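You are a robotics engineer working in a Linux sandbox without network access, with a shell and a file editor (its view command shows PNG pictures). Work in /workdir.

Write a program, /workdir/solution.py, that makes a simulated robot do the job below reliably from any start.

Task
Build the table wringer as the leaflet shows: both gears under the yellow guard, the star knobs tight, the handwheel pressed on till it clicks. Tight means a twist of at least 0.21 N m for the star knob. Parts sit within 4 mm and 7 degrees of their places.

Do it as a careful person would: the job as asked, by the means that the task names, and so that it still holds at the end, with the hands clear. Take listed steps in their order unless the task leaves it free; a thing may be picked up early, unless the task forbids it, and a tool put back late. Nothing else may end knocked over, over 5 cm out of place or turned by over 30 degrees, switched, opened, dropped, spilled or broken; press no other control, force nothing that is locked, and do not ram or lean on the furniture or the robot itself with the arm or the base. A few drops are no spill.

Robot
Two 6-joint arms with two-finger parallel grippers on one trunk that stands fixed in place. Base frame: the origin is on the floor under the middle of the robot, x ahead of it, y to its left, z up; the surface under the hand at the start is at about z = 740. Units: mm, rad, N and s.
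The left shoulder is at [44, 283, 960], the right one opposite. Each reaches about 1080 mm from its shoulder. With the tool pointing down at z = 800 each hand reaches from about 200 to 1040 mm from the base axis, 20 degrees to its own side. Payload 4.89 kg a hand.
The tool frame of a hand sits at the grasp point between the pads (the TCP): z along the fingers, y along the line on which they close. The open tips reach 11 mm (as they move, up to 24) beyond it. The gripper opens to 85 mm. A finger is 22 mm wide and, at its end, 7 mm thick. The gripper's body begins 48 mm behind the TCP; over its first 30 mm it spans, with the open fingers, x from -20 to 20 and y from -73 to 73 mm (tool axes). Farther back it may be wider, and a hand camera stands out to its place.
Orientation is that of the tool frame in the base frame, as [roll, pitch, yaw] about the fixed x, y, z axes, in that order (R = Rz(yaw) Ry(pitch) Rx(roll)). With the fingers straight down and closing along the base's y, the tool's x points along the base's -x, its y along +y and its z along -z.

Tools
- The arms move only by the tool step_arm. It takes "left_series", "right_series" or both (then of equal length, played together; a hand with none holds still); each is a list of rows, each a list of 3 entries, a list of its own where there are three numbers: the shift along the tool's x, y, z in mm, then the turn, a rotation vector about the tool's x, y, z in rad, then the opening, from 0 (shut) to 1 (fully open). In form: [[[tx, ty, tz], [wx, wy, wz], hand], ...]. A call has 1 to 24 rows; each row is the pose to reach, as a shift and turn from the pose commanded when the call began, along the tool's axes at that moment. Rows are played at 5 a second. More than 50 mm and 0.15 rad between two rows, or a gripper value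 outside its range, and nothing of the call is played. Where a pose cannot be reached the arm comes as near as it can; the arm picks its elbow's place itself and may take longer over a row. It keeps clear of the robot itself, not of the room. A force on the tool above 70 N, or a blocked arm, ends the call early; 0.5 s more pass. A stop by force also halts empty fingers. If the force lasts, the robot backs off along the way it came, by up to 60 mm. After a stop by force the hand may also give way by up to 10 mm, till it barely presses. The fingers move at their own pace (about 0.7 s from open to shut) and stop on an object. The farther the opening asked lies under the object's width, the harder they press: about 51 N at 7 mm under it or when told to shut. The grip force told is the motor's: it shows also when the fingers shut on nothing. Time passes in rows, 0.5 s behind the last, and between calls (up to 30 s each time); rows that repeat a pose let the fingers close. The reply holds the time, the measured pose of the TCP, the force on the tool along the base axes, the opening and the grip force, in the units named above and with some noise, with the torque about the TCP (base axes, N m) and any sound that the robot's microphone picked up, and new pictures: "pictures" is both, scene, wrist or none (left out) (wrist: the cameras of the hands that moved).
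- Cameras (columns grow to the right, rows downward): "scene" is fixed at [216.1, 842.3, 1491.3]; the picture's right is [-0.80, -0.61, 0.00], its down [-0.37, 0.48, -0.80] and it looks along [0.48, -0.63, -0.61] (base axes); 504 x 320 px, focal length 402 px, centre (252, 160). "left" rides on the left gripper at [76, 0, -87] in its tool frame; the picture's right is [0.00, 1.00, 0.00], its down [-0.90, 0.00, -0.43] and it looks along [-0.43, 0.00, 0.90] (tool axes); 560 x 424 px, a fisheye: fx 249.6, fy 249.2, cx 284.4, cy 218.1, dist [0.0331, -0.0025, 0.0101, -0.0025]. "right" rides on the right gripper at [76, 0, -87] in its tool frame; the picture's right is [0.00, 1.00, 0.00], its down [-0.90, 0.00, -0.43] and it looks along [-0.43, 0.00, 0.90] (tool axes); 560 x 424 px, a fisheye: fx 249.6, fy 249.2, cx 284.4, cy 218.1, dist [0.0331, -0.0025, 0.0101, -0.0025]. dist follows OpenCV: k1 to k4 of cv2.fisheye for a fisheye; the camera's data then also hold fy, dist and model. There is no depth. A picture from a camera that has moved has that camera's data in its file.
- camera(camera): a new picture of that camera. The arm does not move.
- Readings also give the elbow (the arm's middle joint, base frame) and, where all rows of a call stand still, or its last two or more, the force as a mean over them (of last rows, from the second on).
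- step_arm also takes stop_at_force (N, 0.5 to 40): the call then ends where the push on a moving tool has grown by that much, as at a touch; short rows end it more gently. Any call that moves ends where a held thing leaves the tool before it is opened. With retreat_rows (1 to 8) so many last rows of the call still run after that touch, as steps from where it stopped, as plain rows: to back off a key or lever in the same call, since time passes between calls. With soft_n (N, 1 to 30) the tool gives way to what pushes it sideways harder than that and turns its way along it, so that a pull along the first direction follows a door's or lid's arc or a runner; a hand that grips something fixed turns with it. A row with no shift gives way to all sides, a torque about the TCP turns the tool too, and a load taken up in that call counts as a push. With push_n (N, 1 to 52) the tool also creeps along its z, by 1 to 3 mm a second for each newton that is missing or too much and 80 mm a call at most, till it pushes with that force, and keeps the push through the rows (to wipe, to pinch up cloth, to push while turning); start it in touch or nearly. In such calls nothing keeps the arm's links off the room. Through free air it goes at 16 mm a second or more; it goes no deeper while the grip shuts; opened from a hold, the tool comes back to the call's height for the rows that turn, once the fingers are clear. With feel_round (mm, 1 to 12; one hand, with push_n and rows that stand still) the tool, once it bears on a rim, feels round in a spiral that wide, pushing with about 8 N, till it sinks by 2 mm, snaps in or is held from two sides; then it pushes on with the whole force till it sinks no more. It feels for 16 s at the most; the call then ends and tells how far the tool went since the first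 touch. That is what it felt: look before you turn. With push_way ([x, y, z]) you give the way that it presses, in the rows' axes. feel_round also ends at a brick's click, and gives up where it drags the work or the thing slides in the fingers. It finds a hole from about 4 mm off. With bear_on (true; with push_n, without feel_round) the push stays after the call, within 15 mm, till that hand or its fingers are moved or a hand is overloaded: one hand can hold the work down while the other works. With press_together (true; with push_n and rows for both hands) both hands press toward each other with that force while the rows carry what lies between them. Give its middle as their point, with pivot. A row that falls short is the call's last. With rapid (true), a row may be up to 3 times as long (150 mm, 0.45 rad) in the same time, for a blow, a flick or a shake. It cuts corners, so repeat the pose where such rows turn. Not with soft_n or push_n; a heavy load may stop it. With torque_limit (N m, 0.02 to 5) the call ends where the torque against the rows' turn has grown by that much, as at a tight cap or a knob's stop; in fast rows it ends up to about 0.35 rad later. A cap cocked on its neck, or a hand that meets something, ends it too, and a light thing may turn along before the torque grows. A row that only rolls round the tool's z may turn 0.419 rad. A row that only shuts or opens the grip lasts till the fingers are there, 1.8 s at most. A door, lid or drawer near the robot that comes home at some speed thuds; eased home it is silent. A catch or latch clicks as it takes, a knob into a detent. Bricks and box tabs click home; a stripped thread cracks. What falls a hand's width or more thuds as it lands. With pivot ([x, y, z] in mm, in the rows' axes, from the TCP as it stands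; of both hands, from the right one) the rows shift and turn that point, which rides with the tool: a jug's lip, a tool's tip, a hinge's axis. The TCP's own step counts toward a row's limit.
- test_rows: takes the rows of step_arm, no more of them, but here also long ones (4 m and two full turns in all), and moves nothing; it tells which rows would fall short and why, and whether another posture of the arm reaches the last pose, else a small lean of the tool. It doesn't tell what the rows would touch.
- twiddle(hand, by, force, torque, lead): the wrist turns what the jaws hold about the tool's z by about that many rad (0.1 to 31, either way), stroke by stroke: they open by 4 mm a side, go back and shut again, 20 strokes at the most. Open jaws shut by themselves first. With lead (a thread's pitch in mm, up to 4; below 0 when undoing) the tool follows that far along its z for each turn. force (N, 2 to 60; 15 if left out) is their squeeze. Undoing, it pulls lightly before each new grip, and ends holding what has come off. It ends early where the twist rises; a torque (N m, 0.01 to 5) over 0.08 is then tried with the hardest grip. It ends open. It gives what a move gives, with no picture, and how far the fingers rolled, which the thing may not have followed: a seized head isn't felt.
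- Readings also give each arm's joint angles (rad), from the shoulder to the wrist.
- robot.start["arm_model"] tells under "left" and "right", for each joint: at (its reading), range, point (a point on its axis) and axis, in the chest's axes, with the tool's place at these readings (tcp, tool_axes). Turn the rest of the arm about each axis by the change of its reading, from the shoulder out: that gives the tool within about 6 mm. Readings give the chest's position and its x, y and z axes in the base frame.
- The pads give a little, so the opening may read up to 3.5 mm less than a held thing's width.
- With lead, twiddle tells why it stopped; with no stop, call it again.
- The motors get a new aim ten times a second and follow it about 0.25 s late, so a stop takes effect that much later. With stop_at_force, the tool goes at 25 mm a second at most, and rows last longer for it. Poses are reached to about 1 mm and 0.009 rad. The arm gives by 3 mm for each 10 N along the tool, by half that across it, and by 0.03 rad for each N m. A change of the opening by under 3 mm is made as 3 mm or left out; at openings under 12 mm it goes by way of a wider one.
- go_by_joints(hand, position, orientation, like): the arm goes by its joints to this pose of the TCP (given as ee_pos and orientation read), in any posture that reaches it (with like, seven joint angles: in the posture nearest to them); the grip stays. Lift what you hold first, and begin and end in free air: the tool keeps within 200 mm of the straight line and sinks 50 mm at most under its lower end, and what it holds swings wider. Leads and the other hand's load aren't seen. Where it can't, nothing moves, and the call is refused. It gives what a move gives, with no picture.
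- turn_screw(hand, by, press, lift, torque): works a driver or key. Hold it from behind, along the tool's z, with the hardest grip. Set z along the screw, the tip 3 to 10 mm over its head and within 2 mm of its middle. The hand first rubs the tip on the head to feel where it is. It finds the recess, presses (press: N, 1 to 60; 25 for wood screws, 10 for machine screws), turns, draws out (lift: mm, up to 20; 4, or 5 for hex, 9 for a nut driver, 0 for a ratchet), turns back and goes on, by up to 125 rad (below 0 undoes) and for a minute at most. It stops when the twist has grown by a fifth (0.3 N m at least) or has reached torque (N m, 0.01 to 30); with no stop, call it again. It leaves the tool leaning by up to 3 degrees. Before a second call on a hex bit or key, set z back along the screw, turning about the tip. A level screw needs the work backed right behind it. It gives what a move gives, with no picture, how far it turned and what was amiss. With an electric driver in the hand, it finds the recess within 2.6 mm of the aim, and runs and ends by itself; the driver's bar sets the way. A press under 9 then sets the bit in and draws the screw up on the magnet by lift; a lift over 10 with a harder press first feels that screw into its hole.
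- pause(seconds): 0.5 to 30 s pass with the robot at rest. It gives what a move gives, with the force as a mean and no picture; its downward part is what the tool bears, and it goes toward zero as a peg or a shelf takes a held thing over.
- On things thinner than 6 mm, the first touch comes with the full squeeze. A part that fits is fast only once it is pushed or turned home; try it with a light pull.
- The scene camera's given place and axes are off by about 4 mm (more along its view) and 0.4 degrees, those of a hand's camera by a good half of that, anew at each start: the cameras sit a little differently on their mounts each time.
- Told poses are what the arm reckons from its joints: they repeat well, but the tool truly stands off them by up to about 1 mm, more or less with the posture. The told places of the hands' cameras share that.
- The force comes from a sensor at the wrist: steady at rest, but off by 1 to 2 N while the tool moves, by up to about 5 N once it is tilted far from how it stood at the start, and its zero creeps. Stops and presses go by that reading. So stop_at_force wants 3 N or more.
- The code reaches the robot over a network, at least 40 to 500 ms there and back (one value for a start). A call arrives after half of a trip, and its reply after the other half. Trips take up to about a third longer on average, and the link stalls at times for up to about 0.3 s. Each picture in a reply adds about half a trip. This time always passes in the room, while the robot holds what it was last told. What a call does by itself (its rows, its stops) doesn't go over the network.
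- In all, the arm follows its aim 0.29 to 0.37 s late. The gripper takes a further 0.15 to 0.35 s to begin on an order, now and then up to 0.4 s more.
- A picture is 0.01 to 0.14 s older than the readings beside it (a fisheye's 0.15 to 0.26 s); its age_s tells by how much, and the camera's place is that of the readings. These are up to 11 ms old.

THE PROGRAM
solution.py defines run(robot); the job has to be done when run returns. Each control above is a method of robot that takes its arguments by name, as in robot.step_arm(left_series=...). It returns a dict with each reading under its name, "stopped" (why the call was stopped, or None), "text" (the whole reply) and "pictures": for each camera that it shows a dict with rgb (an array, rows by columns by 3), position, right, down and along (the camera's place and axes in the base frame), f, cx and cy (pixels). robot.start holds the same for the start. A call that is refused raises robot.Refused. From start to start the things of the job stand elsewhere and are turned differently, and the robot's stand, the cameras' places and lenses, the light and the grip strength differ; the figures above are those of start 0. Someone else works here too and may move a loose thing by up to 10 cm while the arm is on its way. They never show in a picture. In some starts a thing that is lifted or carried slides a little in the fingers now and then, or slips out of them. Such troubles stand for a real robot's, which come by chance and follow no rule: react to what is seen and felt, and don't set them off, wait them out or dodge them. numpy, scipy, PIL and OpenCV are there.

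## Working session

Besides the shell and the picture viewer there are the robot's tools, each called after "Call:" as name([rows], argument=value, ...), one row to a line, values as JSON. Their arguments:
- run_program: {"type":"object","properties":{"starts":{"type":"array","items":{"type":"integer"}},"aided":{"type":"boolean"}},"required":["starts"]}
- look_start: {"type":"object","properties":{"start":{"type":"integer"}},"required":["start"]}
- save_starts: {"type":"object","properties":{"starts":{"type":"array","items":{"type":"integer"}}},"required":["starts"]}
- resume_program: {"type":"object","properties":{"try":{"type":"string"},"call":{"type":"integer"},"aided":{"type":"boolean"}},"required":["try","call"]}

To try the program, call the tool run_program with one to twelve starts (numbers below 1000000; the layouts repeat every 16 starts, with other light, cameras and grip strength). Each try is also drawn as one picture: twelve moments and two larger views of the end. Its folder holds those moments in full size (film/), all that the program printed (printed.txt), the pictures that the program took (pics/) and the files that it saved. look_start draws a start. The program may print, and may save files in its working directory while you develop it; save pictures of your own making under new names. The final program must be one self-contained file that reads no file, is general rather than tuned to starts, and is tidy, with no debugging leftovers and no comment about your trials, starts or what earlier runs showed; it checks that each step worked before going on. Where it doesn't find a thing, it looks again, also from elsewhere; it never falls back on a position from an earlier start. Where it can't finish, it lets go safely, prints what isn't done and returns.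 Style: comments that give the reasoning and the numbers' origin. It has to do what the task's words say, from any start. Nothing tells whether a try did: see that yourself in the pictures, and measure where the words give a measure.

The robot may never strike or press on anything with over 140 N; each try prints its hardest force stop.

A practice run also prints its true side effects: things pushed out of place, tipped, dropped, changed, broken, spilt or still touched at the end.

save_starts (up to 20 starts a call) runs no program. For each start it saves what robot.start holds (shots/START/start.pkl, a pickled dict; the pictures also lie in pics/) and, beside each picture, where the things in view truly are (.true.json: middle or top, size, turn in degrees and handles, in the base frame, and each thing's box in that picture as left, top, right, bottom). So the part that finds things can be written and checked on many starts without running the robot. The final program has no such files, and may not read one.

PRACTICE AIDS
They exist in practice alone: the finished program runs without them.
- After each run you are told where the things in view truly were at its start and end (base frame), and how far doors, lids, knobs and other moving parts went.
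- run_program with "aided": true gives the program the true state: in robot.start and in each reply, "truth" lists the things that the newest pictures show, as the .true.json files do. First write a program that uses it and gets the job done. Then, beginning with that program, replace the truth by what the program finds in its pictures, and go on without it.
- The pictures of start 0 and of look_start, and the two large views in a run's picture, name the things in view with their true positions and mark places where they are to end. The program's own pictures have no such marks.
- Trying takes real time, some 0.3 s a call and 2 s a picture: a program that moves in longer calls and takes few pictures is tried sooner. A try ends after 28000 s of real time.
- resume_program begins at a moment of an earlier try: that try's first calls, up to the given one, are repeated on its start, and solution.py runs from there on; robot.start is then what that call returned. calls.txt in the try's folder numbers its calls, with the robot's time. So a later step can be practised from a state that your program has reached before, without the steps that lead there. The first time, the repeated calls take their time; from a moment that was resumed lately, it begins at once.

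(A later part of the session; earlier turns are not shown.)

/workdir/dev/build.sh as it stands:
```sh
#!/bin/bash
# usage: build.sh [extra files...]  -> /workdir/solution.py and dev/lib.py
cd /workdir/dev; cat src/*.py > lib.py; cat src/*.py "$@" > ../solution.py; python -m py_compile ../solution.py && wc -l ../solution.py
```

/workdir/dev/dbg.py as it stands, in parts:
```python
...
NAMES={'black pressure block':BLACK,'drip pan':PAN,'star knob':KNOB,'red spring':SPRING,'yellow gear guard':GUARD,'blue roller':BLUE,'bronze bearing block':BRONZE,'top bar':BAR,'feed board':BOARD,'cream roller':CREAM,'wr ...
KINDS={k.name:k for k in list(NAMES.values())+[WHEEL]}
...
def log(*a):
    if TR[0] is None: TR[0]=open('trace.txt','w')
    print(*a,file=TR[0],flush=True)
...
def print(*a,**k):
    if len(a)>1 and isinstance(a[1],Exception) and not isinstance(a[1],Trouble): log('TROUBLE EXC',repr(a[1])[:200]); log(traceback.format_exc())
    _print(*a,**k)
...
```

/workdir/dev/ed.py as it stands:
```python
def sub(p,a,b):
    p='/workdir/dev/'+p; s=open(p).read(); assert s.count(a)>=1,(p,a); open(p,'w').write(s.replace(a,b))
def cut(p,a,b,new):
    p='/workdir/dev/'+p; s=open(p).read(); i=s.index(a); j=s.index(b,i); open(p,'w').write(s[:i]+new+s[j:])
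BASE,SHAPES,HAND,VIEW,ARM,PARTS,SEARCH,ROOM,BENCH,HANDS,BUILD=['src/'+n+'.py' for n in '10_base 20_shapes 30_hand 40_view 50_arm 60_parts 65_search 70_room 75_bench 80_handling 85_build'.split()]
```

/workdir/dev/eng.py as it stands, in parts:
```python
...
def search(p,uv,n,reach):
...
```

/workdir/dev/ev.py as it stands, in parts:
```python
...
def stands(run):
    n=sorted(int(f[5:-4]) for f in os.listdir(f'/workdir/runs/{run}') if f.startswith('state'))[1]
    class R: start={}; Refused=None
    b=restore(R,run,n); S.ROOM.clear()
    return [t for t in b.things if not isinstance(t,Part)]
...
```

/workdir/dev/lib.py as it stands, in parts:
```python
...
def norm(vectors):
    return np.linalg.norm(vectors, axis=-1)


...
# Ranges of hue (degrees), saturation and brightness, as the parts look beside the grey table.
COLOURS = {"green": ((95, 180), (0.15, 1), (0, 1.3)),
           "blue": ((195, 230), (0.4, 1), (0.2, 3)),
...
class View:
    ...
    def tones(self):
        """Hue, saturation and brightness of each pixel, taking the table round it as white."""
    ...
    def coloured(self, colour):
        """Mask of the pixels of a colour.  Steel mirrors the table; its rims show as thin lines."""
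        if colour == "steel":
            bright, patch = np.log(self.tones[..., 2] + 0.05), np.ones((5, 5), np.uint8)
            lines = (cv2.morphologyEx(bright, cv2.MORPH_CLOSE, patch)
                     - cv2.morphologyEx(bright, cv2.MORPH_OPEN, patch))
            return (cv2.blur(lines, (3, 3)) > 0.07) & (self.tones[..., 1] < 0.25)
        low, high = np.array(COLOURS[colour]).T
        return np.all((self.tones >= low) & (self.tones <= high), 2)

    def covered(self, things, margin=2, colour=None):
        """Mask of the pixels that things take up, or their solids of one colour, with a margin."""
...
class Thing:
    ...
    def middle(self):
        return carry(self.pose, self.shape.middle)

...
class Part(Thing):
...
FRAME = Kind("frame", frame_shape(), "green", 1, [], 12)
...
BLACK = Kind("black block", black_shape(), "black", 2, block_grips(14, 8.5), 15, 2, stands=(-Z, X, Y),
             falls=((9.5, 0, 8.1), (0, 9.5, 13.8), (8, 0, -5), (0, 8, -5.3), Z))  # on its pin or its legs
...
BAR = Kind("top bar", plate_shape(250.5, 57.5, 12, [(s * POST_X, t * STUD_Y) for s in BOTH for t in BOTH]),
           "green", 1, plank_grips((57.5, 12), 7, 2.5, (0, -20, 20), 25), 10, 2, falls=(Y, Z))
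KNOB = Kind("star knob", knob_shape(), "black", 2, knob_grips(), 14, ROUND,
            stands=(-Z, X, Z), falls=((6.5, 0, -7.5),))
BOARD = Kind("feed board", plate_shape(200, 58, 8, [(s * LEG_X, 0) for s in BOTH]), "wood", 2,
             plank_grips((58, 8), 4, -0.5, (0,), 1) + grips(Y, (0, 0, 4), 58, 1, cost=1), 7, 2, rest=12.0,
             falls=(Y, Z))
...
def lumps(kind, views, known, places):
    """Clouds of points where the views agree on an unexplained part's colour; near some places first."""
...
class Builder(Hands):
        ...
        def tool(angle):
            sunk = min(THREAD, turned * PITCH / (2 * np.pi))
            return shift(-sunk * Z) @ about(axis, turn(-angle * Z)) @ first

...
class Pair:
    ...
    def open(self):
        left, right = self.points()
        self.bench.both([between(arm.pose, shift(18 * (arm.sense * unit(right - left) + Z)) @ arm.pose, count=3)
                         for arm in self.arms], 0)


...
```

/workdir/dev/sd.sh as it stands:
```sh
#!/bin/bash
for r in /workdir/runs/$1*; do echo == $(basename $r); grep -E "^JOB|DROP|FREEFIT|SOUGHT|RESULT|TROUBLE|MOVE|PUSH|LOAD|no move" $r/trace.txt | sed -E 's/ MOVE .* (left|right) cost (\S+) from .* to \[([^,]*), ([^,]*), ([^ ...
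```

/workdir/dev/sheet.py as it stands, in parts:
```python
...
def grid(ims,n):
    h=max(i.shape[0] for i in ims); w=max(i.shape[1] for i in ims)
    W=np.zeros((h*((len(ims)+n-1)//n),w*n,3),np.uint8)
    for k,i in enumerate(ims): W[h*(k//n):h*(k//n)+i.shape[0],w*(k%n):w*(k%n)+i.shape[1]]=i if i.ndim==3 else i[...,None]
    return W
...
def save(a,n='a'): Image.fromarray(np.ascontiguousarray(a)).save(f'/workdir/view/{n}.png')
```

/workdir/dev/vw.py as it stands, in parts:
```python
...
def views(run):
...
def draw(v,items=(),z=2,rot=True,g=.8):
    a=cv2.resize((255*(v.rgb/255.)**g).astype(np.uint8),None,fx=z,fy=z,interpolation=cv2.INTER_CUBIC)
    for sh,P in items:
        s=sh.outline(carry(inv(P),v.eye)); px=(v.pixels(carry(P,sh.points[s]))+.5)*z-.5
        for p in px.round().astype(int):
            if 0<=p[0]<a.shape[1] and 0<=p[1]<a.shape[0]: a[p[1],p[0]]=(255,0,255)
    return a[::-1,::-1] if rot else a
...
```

View /workdir/view/a.png

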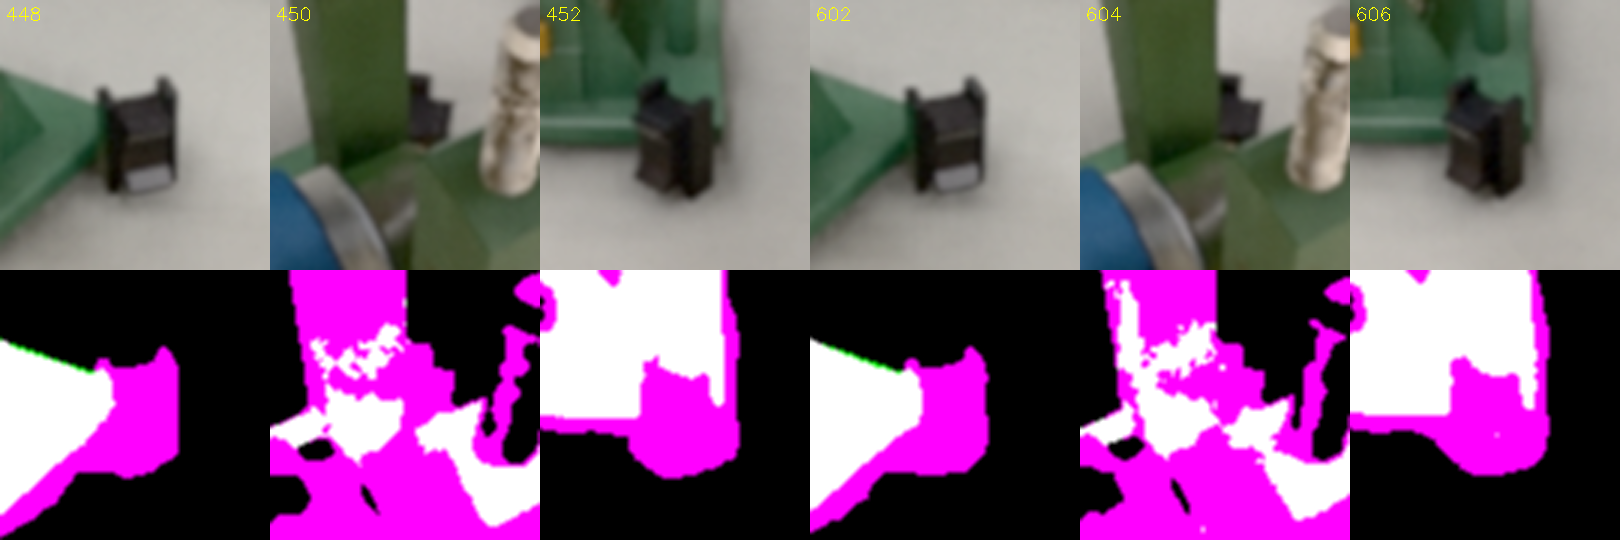

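```bash
cd /workdir/dev; cat ev.py; ls ../runs/039_start64/pics | wc -l; ls ../runs/040_start64/pics | wc -l; cat > t.py <<'E'
from vw import *
import glob
R=collections.defaultdict(list)
for run in sorted(glob.glob('/workdir/runs/040*')):
    V=views(run.split('/')[-1]); own=collections.defaultdict(list)
    for v in V[16::4]:
        if v.log['load']: continue
        T=[Part(KINDS[n],P) for (n,P),l in zip(v.log['things'],v.log['lost']) if not l]
        for t in T:
            if t.kind in(BLACK,KNOB,FRAME,BAR,BOARD):
                m=cv2.erode(np.uint8(v.covered([t],0)),np.ones((3,3)))&~v.covered([o for o in T if o is not t])&(v.clear>0)
                px=v.tones[m>0]
                if len(px)>15: own[t.kind.name].append(px[np.random.randint(len(px),size=100)])
    for k,x in sorted(own.items()):
        x=np.vstack(x); R[k].append(x); q=[3,10,50,90,97]
        print(run[-2:],k[:5],'hue',np.percentile(x[:,0],q).round(),'val',np.percentile(x[:,2],q).round(2),'chroma',np.percentile(x[:,1]*x[:,2],q).round(2))
E
python t.py
```

```text
# offline evaluation of free_fit on the logged close views
from vw import *
import solution as S, re, os, time
def stands(run):
    n=sorted(int(f[5:-4]) for f in os.listdir(f'/workdir/runs/{run}') if f.startswith('state'))[1]
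    class R: start={}; Refused=None
    b=restore(R,run,n); S.ROOM.clear()
    return [t for t in b.things if not isinstance(t,Part)]
def cases(run):
    V={v.call:v for v in views(run)}; st=stands(run)
    for l in open(f'/workdir/runs/{run}/trace.txt'):
        m=re.match(r' FREEFIT (.*) \d+ guesses \[(.*?)\] (\S+) at \[(.*?)\]',l)
        if m and m[2]:
            vs=[V[int(c)] for c in m[2].split(',')]; k=KINDS[m[1]]; place=np.array(m[4].split(),float)
            known=[Part(KINDS[n],P) for n,P in vs[-1].log['things']]
            lost=vs[-1].log.get('lost')
            known=([t for t,l in zip(known,lost) if not l] if lost else [t for t in known if t.kind is not k or k.count>1])+st
            T=[t for v in vs for t in v.log['truth'] or [] if NAMES.get(t['name'],WHEEL if t['name']=='red handwheel' else None) is k]
            yield k,vs,place,known,T,float(m[3])
if __name__=='__main__':
  for run in sys.argv[1:]:
    for k,vs,place,known,T,old in cases(run):
        if os.environ.get('K') and not re.search(os.environ['K'],k.name) or os.environ.get('C') and str(vs[0].call) not in os.environ['C'].split(','): continue
        t0=time.time(); near=[t for t in known if norm(t.middle-place)<350]
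        G=first_guesses(k,place,vs,near); t1=time.time()-t0
        P,m=S._ff(k,G,vs,near) if G else (None,0)
        if P is None: print(run,k.name,[v.call for v in vs],'none'); continue
        mid=carry(P,k.shape.middle); t=min(T,key=lambda t:norm(t['centre']-mid),default=None)
        f=fit(k.shape,P,vs,[.01]*3+[1e-4]*3,(1.5,),near)[1]
        print(run[4:],k.name,[v.call for v in vs],'old %.2f merit %.2f found %.2f'%(old,m,f),mid.round(),'tilt %.0f'%np.degrees(np.arccos(np.clip(P[2,2],-1,1))),'|',*( [(mid-t['centre']).round(1),t['tilt']] if t and norm(mid-t['centre'])<60 else ['FALSE']),len(G),'%.0fs %.0fs'%(t1,time.time()-t0),flush=True)
0
290
64 black hue [-39.  -7. 228. 256. 276.] val [0.03 0.05 0.15 0.53 0.6 ] chroma [0.   0.01 0.03 0.06 0.07]
64 feed  hue [24. 27. 29. 32. 33.] val [0.3  0.43 0.91 0.99 1.04] chroma [0.17 0.26 0.44 0.52 0.54]
64 frame hue [ 63. 104. 139. 150. 158.] val [0.14 0.24 0.52 0.73 0.82] chroma [0.04 0.08 0.13 0.17 0.2 ]
64 star  hue [-47. -29.  18. 259. 285.] val [0.04 0.07 0.15 0.36 0.58] chroma [0.01 0.01 0.03 0.05 0.06]
64 top b hue [127. 133. 143. 148. 149.] val [0.28 0.36 0.58 0.74 0.79] chroma [0.08 0.11 0.2  0.29 0.31]
65 black hue [ -1.  28.  48. 228. 240.] val [0.06 0.08 0.2  0.44 0.54] chroma [0.   0.01 0.02 0.05 0.06]
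65 feed  hue [27. 28. 30. 32. 33.] val [0.44 0.61 0.94 1.02 1.1 ] chroma [0.27 0.33 0.46 0.55 0.6 ]
65 frame hue [ 65.  97. 129. 143. 148.] val [0.18 0.29 0.53 0.71 0.81] chroma [0.04 0.08 0.12 0.16 0.18]
65 star  hue [ 11.  28.  36.  45. 236.] val [0.08 0.1  0.16 0.36 0.58] chroma [0.01 0.03 0.06 0.09 0.12]
65 top b hue [118. 127. 139. 145. 148.] val [0.27 0.32 0.62 0.79 0.86] chroma [0.04 0.09 0.17 0.25 0.27]
67 black hue [ 11.  30.  43.  59. 227.] val [0.05 0.08 0.19 0.4  0.5 ] chroma [0.   0.01 0.03 0.05 0.05]
67 feed  hue [26. 28. 30. 33. 36.] val [0.37 0.59 0.94 1.02 1.06] chroma [0.23 0.31 0.48 0.57 0.6 ]
67 frame hue [ 56.  93. 123. 138. 148.] val [0.18 0.27 0.5  0.68 0.79] chroma [0.06 0.1  0.13 0.17 0.2 ]
67 star  hue [ 1. 23. 32. 45. 56.] val [0.07 0.09 0.18 0.34 0.52] chroma [0.02 0.03 0.05 0.07 0.08]
67 top b hue [ 86. 121. 142. 150. 166.] val [0.25 0.35 0.58 0.76 1.06] chroma [0.04 0.08 0.21 0.28 0.3 ]
68 black hue [  5.  26. 229. 240. 258.] val [0.05 0.13 0.35 0.56 0.6 ] chroma [0.01 0.01 0.03 0.05 0.11]
68 feed  hue [26. 27. 30. 31. 33.] val [0.34 0.59 0.93 1.   1.04] chroma [0.25 0.32 0.48 0.56 0.58]
68 frame hue [ 63. 100. 136. 147. 153.] val [0.14 0.24 0.5  0.73 0.84] chroma [0.02 0.07 0.13 0.18 0.19]
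68 star  hue [-30. -10.  24. 241. 277.] val [0.05 0.08 0.17 0.53 0.72] chroma [0.01 0.02 0.03 0.06 0.07]
68 top b hue [120. 131. 143. 149. 165.] val [0.3  0.37 0.56 0.67 0.75] chroma [0.03 0.08 0.21 0.3  0.32]
69 black hue [-34.   8.  38.  68. 278.] val [0.03 0.08 0.2  0.52 0.74] chroma [0.01 0.01 0.03 0.07 0.09]
69 feed  hue [26. 28. 30. 34. 36.] val [0.31 0.43 0.91 1.01 1.11] chroma [0.17 0.27 0.44 0.56 0.6 ]
69 frame hue [ 43.  81. 118. 138. 143.] val [0.14 0.22 0.51 0.74 0.9 ] chroma [0.04 0.08 0.13 0.17 0.2 ]
69 star  hue [-23.  13.  29.  44. 261.] val [0.06 0.08 0.15 0.49 0.73] chroma [0.01 0.02 0.05 0.08 0.09]
69 top b hue [ 66. 119. 139. 147. 151.] val [0.27 0.36 0.58 0.75 0.94] chroma [0.04 0.12 0.23 0.29 0.32]
70 black hue [-13.   4.  51. 243. 277.] val [0.01 0.02 0.13 0.44 0.58] chroma [0.   0.   0.01 0.03 0.12]
70 feed  hue [26. 27. 29. 32. 34.] val [0.35 0.47 0.92 1.   1.02] chroma [0.2  0.27 0.44 0.53 0.55]
70 frame hue [ 46.  98. 135. 144. 150.] val [0.18 0.27 0.53 0.75 0.88] chroma [0.02 0.07 0.13 0.17 0.23]
70 star  hue [-48. -32.  22. 240. 287.] val [0.05 0.06 0.14 0.42 0.69] chroma [0.01 0.01 0.02 0.03 0.08]
70 top b hue [ 81. 138. 148. 154. 232.] val [0.28 0.33 0.6  0.83 1.13] chroma [0.02 0.05 0.2  0.3  0.31]ls: cannot access '../runs/039_start64/pics': No such file or directory
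```

```bash
cd /workdir/dev; ./sd.sh 040_start65 | awk '/JOB 7/,0' | head -42; ./sd.sh 040_start67 | awk '/JOB 1 /,/JOB 2 /' | head -40;  ./sd.sh 040_start67 | awk '/JOB 16 /,0' | head -8
```

```text
JOB 7 black block call 363 t 946.8 cpu 203
 mv right 2.7 ->902.2,189.9,852.1 50 50
 DROP black block at [992. 15. 981.]
TROUBLE dropped on purpose
 FREEFIT 1 guesses [388, 391, 394] 0.18 at [987. 19. 768.] up [ 0. 0. -1.] 2s
 FREEFIT 24 guesses [397, 401, 405] 0.05 at [ 590. -214. 753.] up [ 0.85 -0. 0.53] 5s
 FREEFIT 48 guesses [408, 410, 413] 0.34 at [887. 50. 800.] up [ 0.49 -0.05 -0.87] 13s
 FREEFIT 1 guesses [415, 417, 421] 0.00 at [ 739. -426. 754.] up [ 0. 0. -1.] 1s
 FREEFIT 25 guesses [423, 426, 429] 0.16 at [904. 188. 868.] up [-0. 0. 1.] 7s
 FREEFIT 48 guesses [456, 459] 0.20 at [1147. 51. 758.] up [-0. -0.83 0.55] 9s
 FREEFIT 24 guesses [461, 463, 466] 0.12 at [ 626. -158. 758.] up [ 0. -0.83 0.55] 5s
 FREEFIT 48 guesses [468, 470, 473] 0.36 at [883. 106. 795.] up [-0.51 -0.02 0.86] 13s
TROUBLE the black block was not found again
 mv right 1.4 ->839.4,-149.3,740.0 10 10
 mv left 1.2 ->902.7,189.9,854.1 20 20
TROUBLE the black block slipped out of the hand
 FREEFIT 48 guesses [510, 513, 516] 0.18 at [881. 127. 782.] up [ 0.76 0. -0.65] 13s
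 FREEFIT 24 guesses [519, 521, 524] 0.02 at [578. -30. 752.] up [-0.76 0. -0.65] 7s
 FREEFIT 1 guesses [526, 529, 532] 0.19 at [989. 13. 754.] up [-0. 0.57 -0.82] 2s
 FREEFIT 1 guesses [535, 537, 541] 0.00 at [ 738. -426. 754.] up [ 0. 0. -1.] 1s
 FREEFIT 25 guesses [543, 547, 550] 0.22 at [896. 191. 865.] up [-1. -0. 0.] 7s
 FREEFIT 1 guesses [569, 571, 575] 0.00 at [ 739. -426. 754.] up [ 0. -0. 1.] 1s
 FREEFIT 48 guesses [577, 580] 0.27 at [1141. 60. 758.] up [-0. 1. 0.] 8s
 FREEFIT 24 guesses [582, 585, 588] 0.27 at [876. 18. 768.] up [ 0. 0.57 -0.82] 9s
 FREEFIT 48 guesses [590, 592, 595] 0.36 at [ 959. -306. 773.] up [ 0.87 0.42 -0.27] 8s
TROUBLE the black block was not found again
 FREEFIT 48 guesses [605, 607, 610] 0.19 at [882. 32. 768.] up [-0. 0.57 -0.82] 11s
 FREEFIT 49 guesses [613, 615, 618] 0.31 at [894. -18. 787.] up [ 0.12 0.16 -0.98] 12s
 FREEFIT 1 guesses [621, 623, 626] 0.00 at [ 839. -149. 754.] up [ 0. -0. -1.] 2s
 FREEFIT 25 guesses [628, 632, 635] 0.15 at [904. 190. 868.] up [ 0. 0. -1.] 6s
 FREEFIT 48 guesses [654, 656, 658] 0.32 at [ 931. -287. 754.] up [ 0. 0. -1.] 9s
 FREEFIT 49 guesses [660, 663, 666] 0.23 at [816. 65. 768.] up [0.62 0.2 0.76] 11s
 FREEFIT 48 guesses [668, 670, 673] 0.34 at [ 932. -296. 773.] up [-0.54 -0.01 -0.84] 7s
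TROUBLE the black block was not found again
 mv right 5.5 ->809.4,-119.3,740.0 35 35
TROUBLE the black block is not where it was
 FREEFIT 48 guesses [688, 691, 694] 0.16 at [878. 124. 768.] up [-0. -0.57 -0.82] 12s
 FREEFIT 24 guesses [697, 699, 702] 0.08 at [ 607. -230. 752.] up [-0.76 -0. -0.65] 4s
 FREEFIT 25 guesses [704, 707, 710] 0.26 at [988. 10. 754.] up [-0. 0. 1.] 6s
 FREEFIT 1 guesses [713, 715, 719] 0.00 at [ 739. -426. 754.] up [ 0. 0. -1.] 1s
 FREEFIT 25 guesses [721, 724, 727] 0.19 at [899. 192. 867.] up [-0. 0.57 -0.82] 7s
 FREEFIT 48 guesses [753, 756] 0.07 at [1157. -14. 754.] up [-0. -0.57 -0.82] 7s
JOB 1 placing the frame call 45 t 110.7 cpu 28
JOB 2 bronze block call 68 t 172.9 cpu 39
JOB 16 near feed board call 928 t 2485.2 cpu 545
 PUSH feed board left cost 0.22 from [735. -56. 752.] by [ 0. 15. 0.] lean 20
 FREEFIT 66 guesses [936, 938, 941] 0.67 at [734. -43. 751.] up [0. 0.25 0.97] 13s
 SOUGHT mid [734.4 -42.9 751.2] up [0. 0.25 0.97] tilt 14 | err [0.4 0.1 0.2] tilt 15
 PUSH feed board left cost 0.22 from [734. -43. 751.] by [ 0. -15. 0.] lean 20
 FREEFIT 66 guesses [949, 951, 954] 0.69 at [733. -51. 744.] up [0. 0. 1.] 13s
 SOUGHT mid [733. -50.7 744. ] up [0. 0. 1.] tilt 0 | err [-0. 0.3 0. ] tilt 0
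 PUSH feed board left cost 0.21 from [733. -51. 744.] by [-6. 14. 0.] lean 20
```

```bash
cd /workdir/dev; cat > lu.py <<'E'
# how well do lumps separate true parts from clutter?  (all loose parts of a colour are taken as lost)
from ev import *
import glob
def sets(run):
    V=views(run); st=stands(run); out=[]
    for i in range(16,len(V)-3):
        if norm(V[i].tool[:3,3]-[830,480,1030])<6 and norm(V[i+3].tool[:3,3]-[790,-170,1030])<6:
            key=np.round([P[:3,3]/30 for n,P in V[i].log['things']]).tobytes()
            if not out or out[-1][0]!=key: out.append((key,V[i:i+4]))
    return [o[1] for o in out[::max(1,len(out)//3)]][:3],st
def score(kind,views,known):
    L={}
    def tr(f,e,a):
        if e=='line' and 'clouds' in f.f_locals and 'S' not in L: L['S']=f.f_locals['score'].copy(); L['g']=f.f_locals['grid']
        return tr if f.f_code.co_name=='lumps' else None
    sys.settrace(tr); lumps(kind,views,known,[np.zeros(3)]); sys.settrace(None); return L['S'],L['g']
if __name__=='__main__':
  kind=KINDS[sys.argv[1]]
  for run in sorted(glob.glob('/workdir/runs/'+sys.argv[2])):
    run=run.split('/')[-1]; SS,st=sets(run)
    for vs in SS:
        T={tuple(t['centre']) for v in vs for t in v.log['truth'] if t['name'] in NAMES and NAMES[t['name']].colour==kind.colour}
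        known=[Part(KINDS[n],P) for (n,P),l in zip(vs[0].log['things'],vs[0].log['lost']) if not l]
        known=[t for t in known if not(t.colour==kind.colour and t.middle[2]<775)]+st; T=np.array([t for t in T if t[2]<775]).reshape(-1,3)
        sc,g=score(kind,vs,known); true=[]; false=[]
        for t in T: m=norm(g[...,:2]-t[:2])<45; true.append(sc[m].max()); sc[norm(g[...,:2]-t[:2])<60]=0
        for _ in range(4):
            i=np.unravel_index(sc.argmax(),sc.shape)
            if sc[i]>.15: false.append('%.2f@%d,%d,%d'%(sc[i],*g[i]))
            sc[norm(g[...,:2]-g[i][:2])<60]=0
        print(run[-2:],vs[0].call,np.sort(true),*false,flush=True)
E
python lu.py 'black block' '040*'
```

```text
64 98 [0.69 0.75 0.75 0.75] 0.73@965,-295,758 0.73@820,-330,758 0.73@890,360,765 0.73@1085,-30,772
64 242 [0.67 0.75 0.75 0.75] 0.74@660,95,744 0.72@1085,-30,772 0.72@815,-330,765 0.71@965,-300,758
64 388 [0.75 0.75] 0.74@805,30,800 0.73@965,-295,765 0.72@1085,-30,772 0.70@820,-330,758
65 82 [0.67 0.72 0.75 0.8 ] 0.75@825,100,744 0.75@570,195,744 0.75@585,-205,744 0.75@600,-145,744
65 151 [0.67 0.73 0.75 0.8 ] 0.75@570,-190,744 0.75@570,195,744 0.75@605,-140,744 0.75@605,135,744
65 297 [0.67 0.69 0.75 0.8 ] 0.75@580,-190,744 0.75@590,150,744 0.75@600,240,744 0.75@610,-135,744
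67 84 [0.66 0.66 0.66 0.8 ] 0.80@755,-70,744 0.80@755,-10,744 0.80@760,50,744 0.76@1140,-5,793
67 435 [0.66 0.66 0.66 0.8 ] 0.80@755,-70,744 0.80@755,-10,744 0.79@760,70,744 0.76@1140,-5,793
67 593 [0.66 0.66 0.8 ] 0.76@1140,-10,786 0.75@580,175,744 0.74@580,-170,744 0.72@825,-45,800
68 82 [0.62 0.66 0.66 0.74] 0.76@1125,-10,786 0.73@840,-325,758 0.72@980,-270,758 0.72@870,305,758
68 160 [0.64 0.66 0.66 0.74] 0.78@1110,0,765 0.73@980,-265,758 0.70@675,125,758 0.70@770,-50,744
68 321 [0.61 0.64 0.66 0.75] 0.76@1125,-15,786 0.73@840,-325,758 0.71@980,-265,758 0.70@585,150,744
69 55 [0.66 0.66 0.75 0.8 ] 0.75@610,195,744 0.75@630,-175,744 0.74@870,-385,758 0.73@630,-115,744
69 520 [0.66 0.72 0.75 0.75] 0.75@610,195,744 0.75@630,-180,744 0.74@870,-385,758 0.73@875,200,765
69 875 [0.66 0.75] 0.75@595,225,744 0.75@600,-150,744 0.74@870,-385,758 0.72@630,175,744
70 55 [0.66 0.66 0.66 0.75] 0.75@1110,10,786 0.75@710,-65,744 0.74@680,110,744 0.72@880,320,744
70 225 [0.66 0.66 0.66 0.75] 0.80@765,-40,744 0.80@765,20,744 0.79@775,80,744 0.75@835,25,793
70 398 [0.66 0.66] 0.74@580,175,744 0.73@1110,15,793 0.73@835,35,786 0.73@775,-40,744
```

```bash
cd /workdir/dev; cat > t.py <<'E'
from lu import *
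ims=[]
for run,i in ('040_start67',2),('040_start68',2),('040_start65',2):
    SS,st=sets(run); v=SS[i][3]; t=v.tones; val=t[...,2]; ch=t[...,1]*val
    old=v.coloured('black'); new=(val+4*ch<.62)
    ims+=[draw(v,z=1),(255*np.uint8(np.dstack([old,new,new]))*np.uint8(v.clear)[...,None])[::-1,::-1],np.uint8(np.clip(ch*1500,0,255))[::-1,::-1]]
save(grid(ims,3))
E
python t.py
```

```text
(no output)
```

View /workdir/view/a.png

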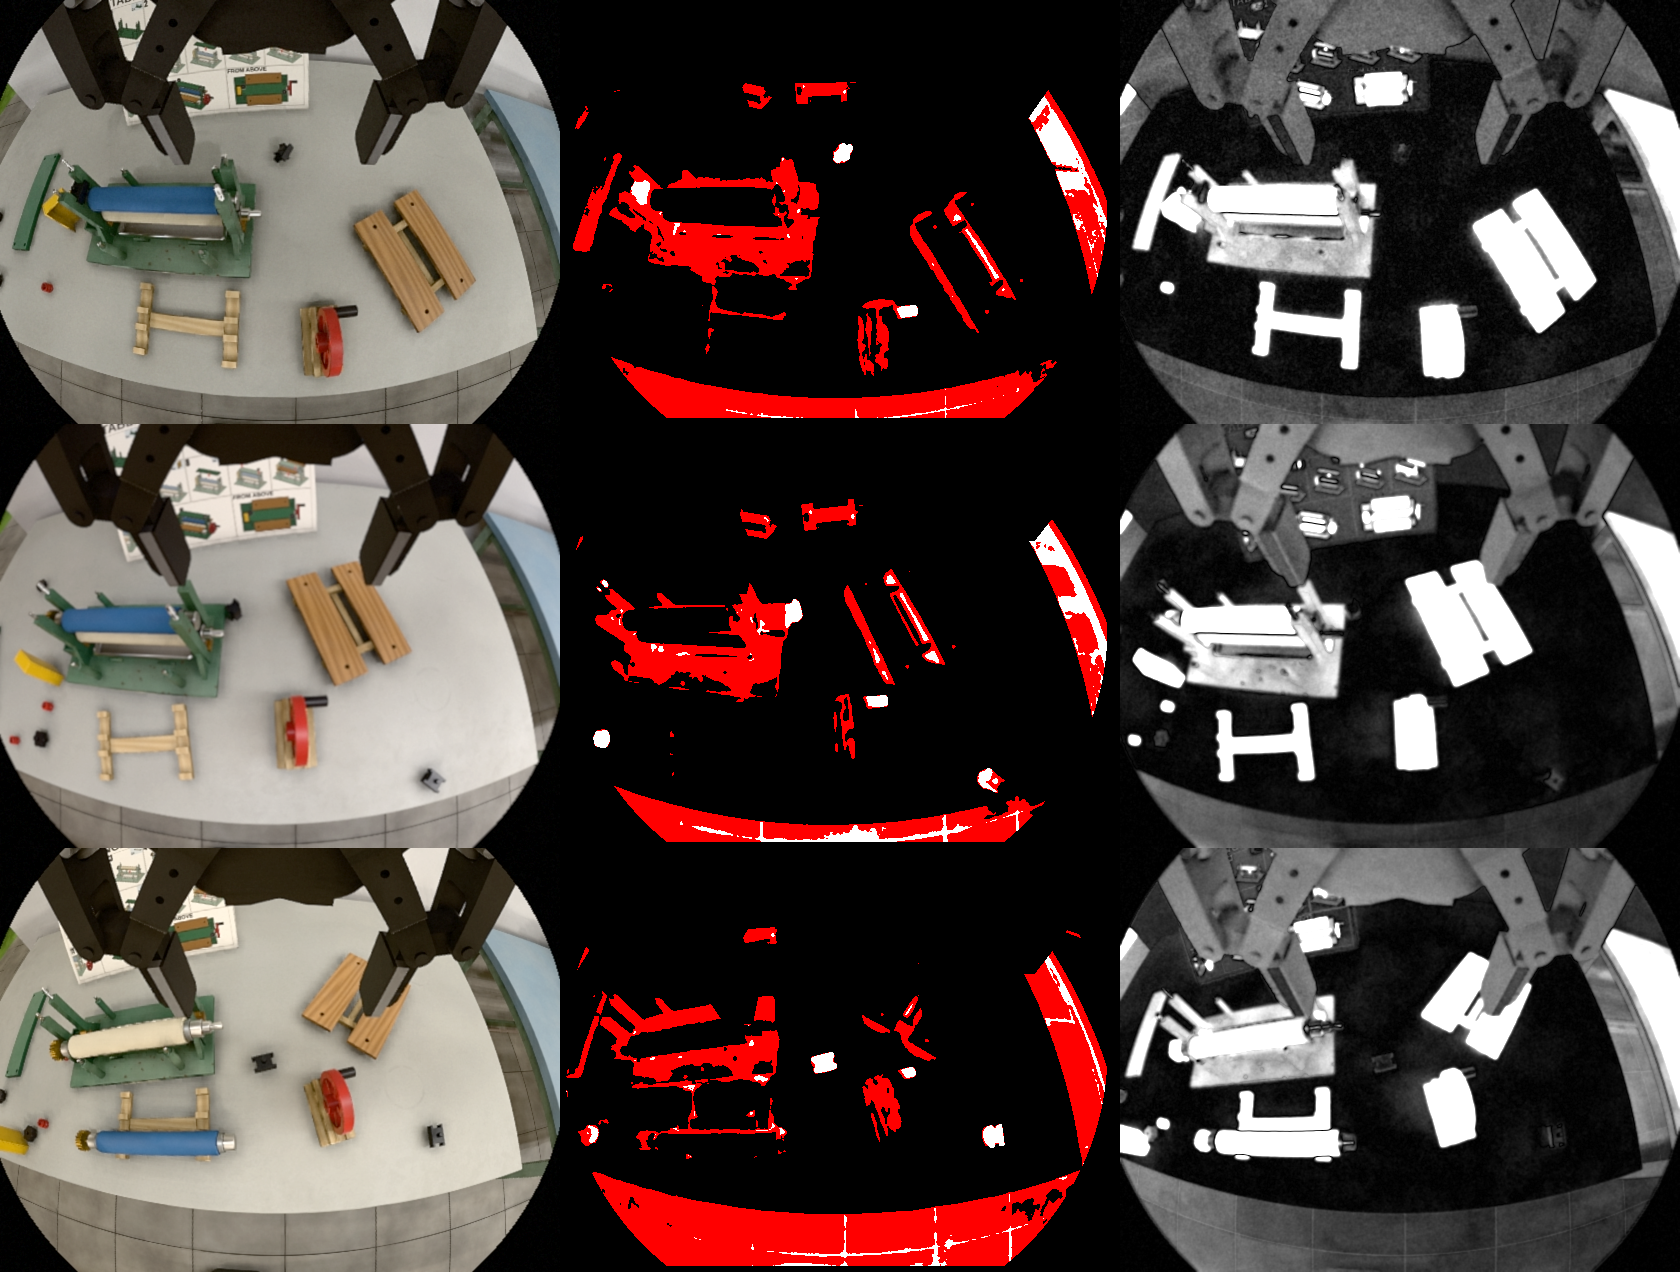

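```bash
cd /workdir/dev; cat > e.py <<'E'
from ed import *
sub(VIEW,'''        return np.all((self.tones >= low) & (self.tones <= high), 2)
''','''        mask = np.all((self.tones >= low) & (self.tones <= high), 2)
        if colour == "black":  # shaded green or wood is as dark, but tinted; the glints on black are bluish
            hue, saturation, bright = np.moveaxis(self.tones, 2, 0)
            mask &= (bright * (1 + 4 * saturation) < high[2]) | ((hue > 200) & (bright * saturation < 0.09))
        return mask
''')
sub(VIEW,'"green": ((95, 180)','"green": ((75, 180)')
E
python e.py; ./build.sh dbg.py; python lu.py 'black block' '040*' > /tmp/a.txt & (python lu.py 'bronze block' '040*'; python lu.py spring '040*') > /tmp/b.txt; wait; cat /tmp/a.txt /tmp/b.txt
```

```text
2709 ../solution.py
64 98 [0.67 0.75 0.75 0.75] 0.71@655,105,744 0.66@580,-285,744 0.66@660,-660,744 0.66@700,-705,744
64 242 [0.66 0.74 0.75 0.75] 0.70@660,105,744 0.66@580,-290,744 0.66@665,-660,744 0.66@705,-705,744
64 388 [0.75 0.75] 0.66@580,-285,744 0.66@665,-660,744 0.66@705,-705,744 0.66@745,-660,744
65 82 [0.66 0.72 0.75 0.8 ] 0.66@1155,-660,744 0.64@985,-705,779 0.64@755,105,744 0.60@1050,-615,835
65 151 [0.66 0.73 0.75 0.8 ] 0.66@1155,-665,744 0.64@755,105,744 0.63@980,-705,793 0.59@585,-305,751
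65 297 [0.67 0.69 0.75 0.8 ] 0.65@1155,-660,744 0.58@1040,-610,849 0.58@600,-320,779 0.56@980,-705,758
67 84 [0.66 0.66 0.66 0.75] 0.65@975,-705,758 0.64@690,60,744 0.61@765,-670,807 0.60@930,-665,835
67 435 [0.66 0.66 0.66 0.76] 0.68@690,60,744 0.66@970,-705,751 0.61@930,-660,821 0.56@740,-705,772
67 593 [0.66 0.66 0.8 ] 0.65@960,-705,751 0.63@745,-705,765 0.60@925,-655,842 0.52@815,-660,835
68 82 [0.62 0.66 0.66 0.73] 0.65@735,-705,758 0.65@675,130,751 0.63@950,-705,800 0.62@705,-60,744
68 160 [0.64 0.66 0.66 0.73] 0.67@675,130,751 0.66@715,-705,744 0.65@780,-705,765 0.65@955,-705,765
68 321 [0.58 0.63 0.66 0.75] 0.65@570,15,765 0.65@735,-705,765 0.63@950,-705,800 0.60@1145,-705,744
69 55 [0.66 0.66 0.72 0.8 ] 0.62@820,-705,814 0.62@945,-705,814 0.50@885,-705,807 0.48@1020,-705,779
69 520 [0.66 0.66 0.74 0.75] 0.62@820,-705,814 0.62@950,-705,814 0.48@1020,-705,772 0.48@1080,-705,779
69 875 [0.66 0.75] 0.62@820,-705,814 0.62@955,-705,814 0.48@1090,-705,772 0.48@1020,-705,779
70 55 [0.66 0.66 0.66 0.75] 0.68@675,120,751 0.66@695,-695,744 0.66@745,-660,744 0.66@785,-705,744
70 225 [0.66 0.66 0.66 0.75] 0.80@770,-10,744 0.74@770,80,751 0.66@695,-655,744 0.66@730,-705,744
70 398 [0.66 0.66] 0.66@695,-655,744 0.66@730,-705,744 0.66@770,-660,744 0.66@810,-705,744
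64 98 [0.76] 0.65@1135,-210,751 0.60@1085,-20,786 0.46@1060,-210,821 0.46@1120,-150,821
64 242 [] 0.70@705,150,772 0.66@1140,-220,751 0.61@1085,-20,786 0.59@1115,-165,765
64 388 [] 0.66@1135,-215,751 0.66@1085,-20,786 0.51@1110,-160,772 0.46@1065,-205,814
65 82 [0.66 0.74] 0.74@1155,30,758 0.56@1125,170,786 0.50@1130,-680,744 0.48@1000,-320,779
65 151 [0.66] 0.73@1155,30,758 0.58@1125,170,786 0.49@1130,-680,744 0.47@1100,-30,807
65 297 [] 0.73@1150,25,765 0.63@845,190,835 0.50@1130,180,786 0.48@1095,-705,772
67 84 [0.68 0.75] 0.69@1130,10,779 0.66@1155,-175,744 0.65@1130,-120,765 0.54@1005,70,884
67 435 [] 0.71@1130,15,779 0.66@1155,-175,744 0.65@1130,-120,765 0.55@690,40,744
67 593 [] 0.73@1130,15,779 0.66@1155,-175,744 0.65@1130,-120,765 0.54@1005,70,884
68 82 [0.72 0.75] 0.71@1110,5,779 0.66@1135,-175,751 0.46@1050,-190,828 0.45@955,-285,758
68 160 [0.73] 0.73@1110,5,779 0.66@1145,-190,744 0.63@1110,-140,779 0.46@1050,-190,828
68 321 [] 0.70@1110,5,779 0.66@1145,-195,744 0.65@1115,-140,772 0.46@1050,-190,828
69 55 [0.68 0.8 ] 0.47@1105,-65,835 0.46@1110,-220,821 0.45@1155,-145,835 0.45@1070,-175,842
69 520 [] 0.64@1155,-180,786 0.52@1095,-70,842 0.46@1105,-220,821 0.45@1155,-120,835
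69 875 [] 0.64@1155,-180,786 0.52@1100,-70,835 0.46@990,-405,758 0.46@1100,-220,821
70 55 [0.66 0.75] 0.72@970,320,744 0.70@1095,-110,772 0.66@990,380,744 0.63@1140,-150,786
70 225 [] 0.69@1100,-100,765 0.69@725,155,772 0.66@1125,-155,744 0.64@1105,40,779
70 398 [] 0.73@970,320,744 0.70@1095,-105,772 0.66@995,375,744 0.66@1130,-155,744
64 98 [0.63 0.69] 0.54@1065,75,779 0.45@1095,-70,772 0.27@690,335,849 0.23@1030,20,814
64 242 [0.63 0.68] 0.55@1065,75,779 0.46@1095,-70,772 0.26@690,335,849 0.25@965,-105,891
64 388 [0.33] 0.51@1065,75,779 0.48@1095,-70,772 0.26@965,-105,891 0.24@835,285,898
65 82 [0.69 0.7 ] 0.57@1115,285,779 0.47@1135,135,772 0.34@1050,265,835 0.31@1050,140,842
65 151 [0.69 0.72] 0.54@1115,285,779 0.47@1135,135,779 0.40@1050,145,842 0.29@1155,370,744
65 297 [0.55 0.74] 0.55@1115,285,779 0.44@1135,135,772 0.33@1050,145,842 0.30@1095,70,814
67 84 [0.65 0.69] 0.55@1125,125,779 0.55@1130,-25,779 0.28@1155,180,751 0.27@710,425,828
67 435 [0.62 0.72] 0.54@1125,130,779 0.49@1130,-25,779 0.28@995,-75,891 0.25@710,435,814
67 593 [0.65 0.7 ] 0.54@1125,130,779 0.52@1130,-25,779 0.29@710,435,821 0.28@715,130,863
68 82 [0.62 0.67] 0.57@1090,105,779 0.49@1110,-40,772 0.30@975,-90,891 0.29@1130,170,744
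68 160 [0.62 0.71] 0.59@1090,105,779 0.50@1110,-45,772 0.33@975,-90,891 0.29@1125,170,744
68 321 [0.62 0.7 ] 0.58@1090,105,779 0.53@1110,-45,772 0.32@975,-90,891 0.30@1130,170,744
69 55 [0.73 0.74] 0.29@1150,-85,800 0.27@865,285,919 0.26@920,5,821 0.26@1055,-105,870
69 520 [0.72 0.75] 0.30@1150,-85,800 0.29@895,40,912 0.29@935,-40,884 0.25@1055,-105,870
69 875 [0.47 0.72] 0.28@1155,-85,793 0.23@790,235,800 0.23@765,100,905 0.22@780,170,849
70 55 [0.56 0.71] 0.58@1100,0,772 0.54@1095,145,779 0.31@915,310,898 0.30@1125,200,751
70 225 [0.72 0.73] 0.56@1100,-5,779 0.56@1095,145,779 0.31@1135,215,744 0.30@1030,30,842
70 398 [] 0.57@1100,-5,779 0.56@1095,145,779 0.30@1030,30,842 0.28@1130,210,744
```

```bash
cd /workdir/dev; cat > t.py <<'E'
import re,glob
for f in sorted(glob.glob('/workdir/runs/040*/trace.txt')):
    print(f[-12:-10],end=': '); n=0
    for l in open(f):
        if 'FREEFIT' in l: n+=1; m=re.search(r'\] (\S+) at',l)[1]
        if 'DROP' in l: print('\n   DROP',end=' ')
        if 'slipped' in l: print('\n   SLIP',end=' ')
        if 'SOUGHT' in l:
            g=re.match(r' SOUGHT (.*) mid \[(.*?)\] up .* tilt (\d+) \| (?:err \[(.*)\] tilt (\d+))?',l); e=sum(float(x)**2 for x in (g[4] or '').split())**.5
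            print(f'{g[1][:6]}#{n}:{m} e{e:.0f} t{g[3]}/{g[5]};',end=' '); n=0
        if 'not found again' in l: print(f'LOST-{l[12:18]}#{n};',end=' '); n=0
        if ' MOVE' in l: print('m',end='')
        if 'PUSH' in l: print('p',end='')
        if l.startswith('JOB'): print('|',end='')
    print()
E
python t.py | cut -c1-260
```

```text
64: |||m|m
   DROP bronze#1:0.77 e0 t90/90; mmbronze#1:0.79 e1 t0/0; m|m
   DROP drip p#2:0.62 e1 t0/0; m|m
   DROP cream #2:0.56 e1 t0/90; m|m|m|m
   DROP black #1:0.63 e0 t44/44; m|m|m
   DROP spring#1:0.85 e0 t0/0; pspring#1:0.72 e0 t0/0; spring#3:0.74 e0 t0/0; spring#1:0.75 e0 t0/0; spring#1:0.72 e0 t180/0; spring#1:0.81 e0 t0/0; 
65: ||m|m
   DROP bronze#1:0.77 e0 t90/90; mbronze#1:0.81 e1 t0/0; m|m
   DROP bronze#1:0.77 e1 t90/90; mbronze#1:0.72 e1 t0/0; m|m
   DROP star k#1:0.57 e1 t0/0; spring#1:0.81 e1 t0/0; drip p#1:0.56 e2 t165/165; mm|m
   DROP cream #1:0.72 e1 t145/90; m|m
   DROP blue r#1:0.78 e2 t175/90; |m
   DROP LOST-black #8; mm
   SLIP LOST-black #9; LOST-black #7; mLOST-black #6; LOST-black #6; mLOST-black #8; LOST-black #6; mLOST-black #6; LOST-black #7; m
67: |||m
   DROP LOST-star k#5; bronze#1:0.80 e0 t121/123; m|mLOST-star k#6; mstar k#5:0.14 e1 t0/0; m
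   DROP bronze#1:0.79 e0 t36/37; mbronze#1:0.79 e1 t0/0; m|m
   DROP drip p#1:0.57 e1 t0/0; m|m
   DROP cream #1:0.60 e1 t159/90; m|m
   DROP blue r#1:0.74 e1 t34/77; m|m|m
   DROP black #1:0.58 e1 t130/136; mblack #1:0.72 e0 t90/90; mblack #1:0.72 e1 t0/0; m|m|m|m|m
   DROP top ba#1:0.82 e0 t6/174; m|m|m|m
   DROP feed b#1:0.74 e0 t14/15; m|pfeed b#1:0.67 e0 t14/15; pfeed b#1:0.69 e0 t0/0; pfeed b#1:0.71 e1 t0/0; pfeed b#1:0.72 e1 t0/0; pfeed b#1:0.71 e1 t0/0; feed b#1:0.72 e1 t0/0; pfeed b#1:0.72 e0 t0/0; pfeed b#1:0.72 e0 t0/0; pfeed b#1:0.72 e1 t0/0; pfeed b#
68: |||m
   DROP guard#1:0.76 e1 t0/0; bronze#1:0.81 e1 t180/180; mbronze#1:0.74 e0 t0/0; m|m
   DROP bronze#1:0.75 e0 t90/90; mmbronze#1:0.73 e0 t0/0; m|m
   DROP drip p#1:0.58 e2 t0/0; m|m|m|m
   DROP LOST-black #9; m|mLOST-black #7; mLOST-black #7; mLOST-black #6; mLOST-black #7; mLOST-black #7; m
69: ||m
   DROP drip p#1:0.69 e1 t0/0; mmm
   SLIP spring#1:0.77 e1 t90/90; mspring#1:0.80 e2 t0/0; m|m
   DROP bronze#1:0.77 e1 t90/90; m|mm
   SLIP bronze#1:0.81 e1 t180/180; mbronze#1:0.82 e1 t90/90; m
   SLIP bronze#1:0.80 e1 t0/0; mbronze#1:0.79 e1 t0/0; mbronze#1:0.86 e0 t180/None; mbronze#1:0.81 e0 t90/90; mbronze#1:0.84 e0 t0/0; m|m
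   DROP drip p#1:0.60 e8 t0/16; mm|m
   DROP cream #6:0.48 e1 t116/90; m|mblue r#1:0.62 e1 t143/90; m
   DROP blue r#1:0.71 e1 t171/88; m|m|m
   DROP black #1:0.70 e1 t90/90; mblack #1:0.75 e0 t0/0; m
   SLIP black #1:0.59 e2 t90/90; mblack #1:0.66 e1 t0/0; m|m
   DROP spring#1:0.84 e1 t90/90; mspring#1:0.85 e2 t180/0; m|m
   DROP spring#1:0.88 e1 t90/90; mspring#1:0.87 e1 t180/0; m|m|m
   DROP top ba#1:0.88 e1 t0/0; m|m
   DROP star k#7:0.06 e3 t177/180; m|m
   DROP star k#3:0.65 e1 t0/0; m|m
   DROP feed b#1:0.85 e1 t0/0; m|m
   DROP feed b#1:0.85 e0 t0/0; m|m
   DROP handwh#1:0.76 e0 t60/None; m|
70: ||m
   DROP guard#1:0.78 e1 t90/90; |m|mbronze#1:0.76 e1 t0/0; m|m
   DROP drip p#1:0.76 e2 t1/0; m|m|m
   DROP blue r#1:0.60 e1 t112/90; m|m|m|m
   DROP spring#1:0.73 e1 t0/0; m|m
   DROP spring#1:0.84 e1 t0/0; m|mguard#1:0.79 e0 t90/90; mmguard#1:0.74 e1 t0/0; m|m
   DROP top ba#1:0.82 e1 t4/177; m|m
   SLIP star k#1:0.55 e0 t180/None; m|mstar k#1:0.57 e1 t90/90; mstar k#3:0.60 e2 t0/0; m|m
   DROP feed b#1:0.82 e1 t0/0; m|m
   DROP feed b#1:0.77 e1 t1/0; |m|
```

```bash
cd /workdir/dev; (C=442,448,526,533,602,639 python ev.py 040_start68 > /tmp/a.txt &  C=408,468,590,654 python ev.py 040_start65 >/tmp/b.txt; wait; cat /tmp/a.txt /tmp/b.txt); ./sd.sh 040_start67 | awk '/JOB 2 /,/JOB 3 /' | head -50
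```

```text
start68 black block [442, 444, 446] old 0.31 merit 0.19 found 0.33 [ 897. -300.  764.] tilt 92 | FALSE 48 2s 8s
start68 black block [448, 450, 452] old 0.35 merit 0.57 found 0.45 [ 921. -100.  758.] tilt 90 | [ 0.2 -0.5 -0.3] 90 48 2s 14s
start68 black block [526, 528, 531] old 0.36 merit 0.58 found 0.47 [ 921. -101.  758.] tilt 90 | [ 0.3 -0.7 -0.3] 90 24 2s 10s
start68 black block [533, 535, 538] old 0.27 merit 0.37 found 0.19 [ 919. -103.  754.] tilt 145 | [-1.9 -3.1 -4.1] 90 24 1s 9s
start68 black block [602, 604, 606] old 0.42 merit 0.57 found 0.45 [ 921. -100.  758.] tilt 90 | [ 0.  -0.2 -0.3] 90 48 2s 12s
start68 black block [639, 641, 643] old 0.41 merit 0.32 found 0.45 [ 896. -302.  761.] tilt 27 | FALSE 48 2s 7s
start65 black block [408, 410, 413] old 0.34 merit 0.15 found 0.23 [825.  83. 754.] tilt 145 | FALSE 24 1s 8s
start65 black block [468, 470, 473] old 0.36 merit 0.18 found 0.32 [882. 100. 816.] tilt 155 | FALSE 24 2s 10s
start65 black block [590, 592, 595] old 0.36 merit 0.23 found 0.28 [ 990. -321.  760.] tilt 130 | FALSE 24 1s 5s
start65 black block [654, 656, 658] old 0.32 merit 0.23 found 0.25 [ 973. -310.  760.] tilt 130 | FALSE 48 2s 7s
JOB 2 bronze block call 68 t 172.9 cpu 39
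 mv right 4.0 ->855.9,115.7,796.0 50 50
 DROP bronze block at [804. 203. 879.]
TROUBLE dropped on purpose
 FREEFIT 27 guesses [94, 96, 100] 0.35 at [702. 455. 752.] up [-0.57 0.33 0.76] 3s
 FREEFIT 31 guesses [104, 106, 108] 0.26 at [757. 438. 757.] up [ 1. -0. -0.] 3s
 FREEFIT 29 guesses [127, 129, 133] 0.33 at [ 756. -420. 770.] up [ 0.12 0.47 -0.88] 5s
 FREEFIT 15 guesses [136, 138, 142] 0.16 at [555. 502. 755.] up [-0.87 -0.5 0. ] 2s
 FREEFIT 29 guesses [154, 157, 160] 0.35 at [755. 1. 760.] up [-0.75 0.14 0.65] 6s
TROUBLE the star knob was not found again
 FREEFIT 24 guesses [163, 165, 167] 0.80 at [756. 450. 751.] up [ 0.85 -0.01 -0.52] 4s
 SOUGHT mid [756.3 450.3 750.8] up [ 0.85 -0.01 -0.52] tilt 121 | err [ 0.3 0.3 -0.2] tilt 123
 mv left 4.1 ->856.5,115.6,842.0 10 10
JOB 3 bronze block call 187 t 482.4 cpu 101
```

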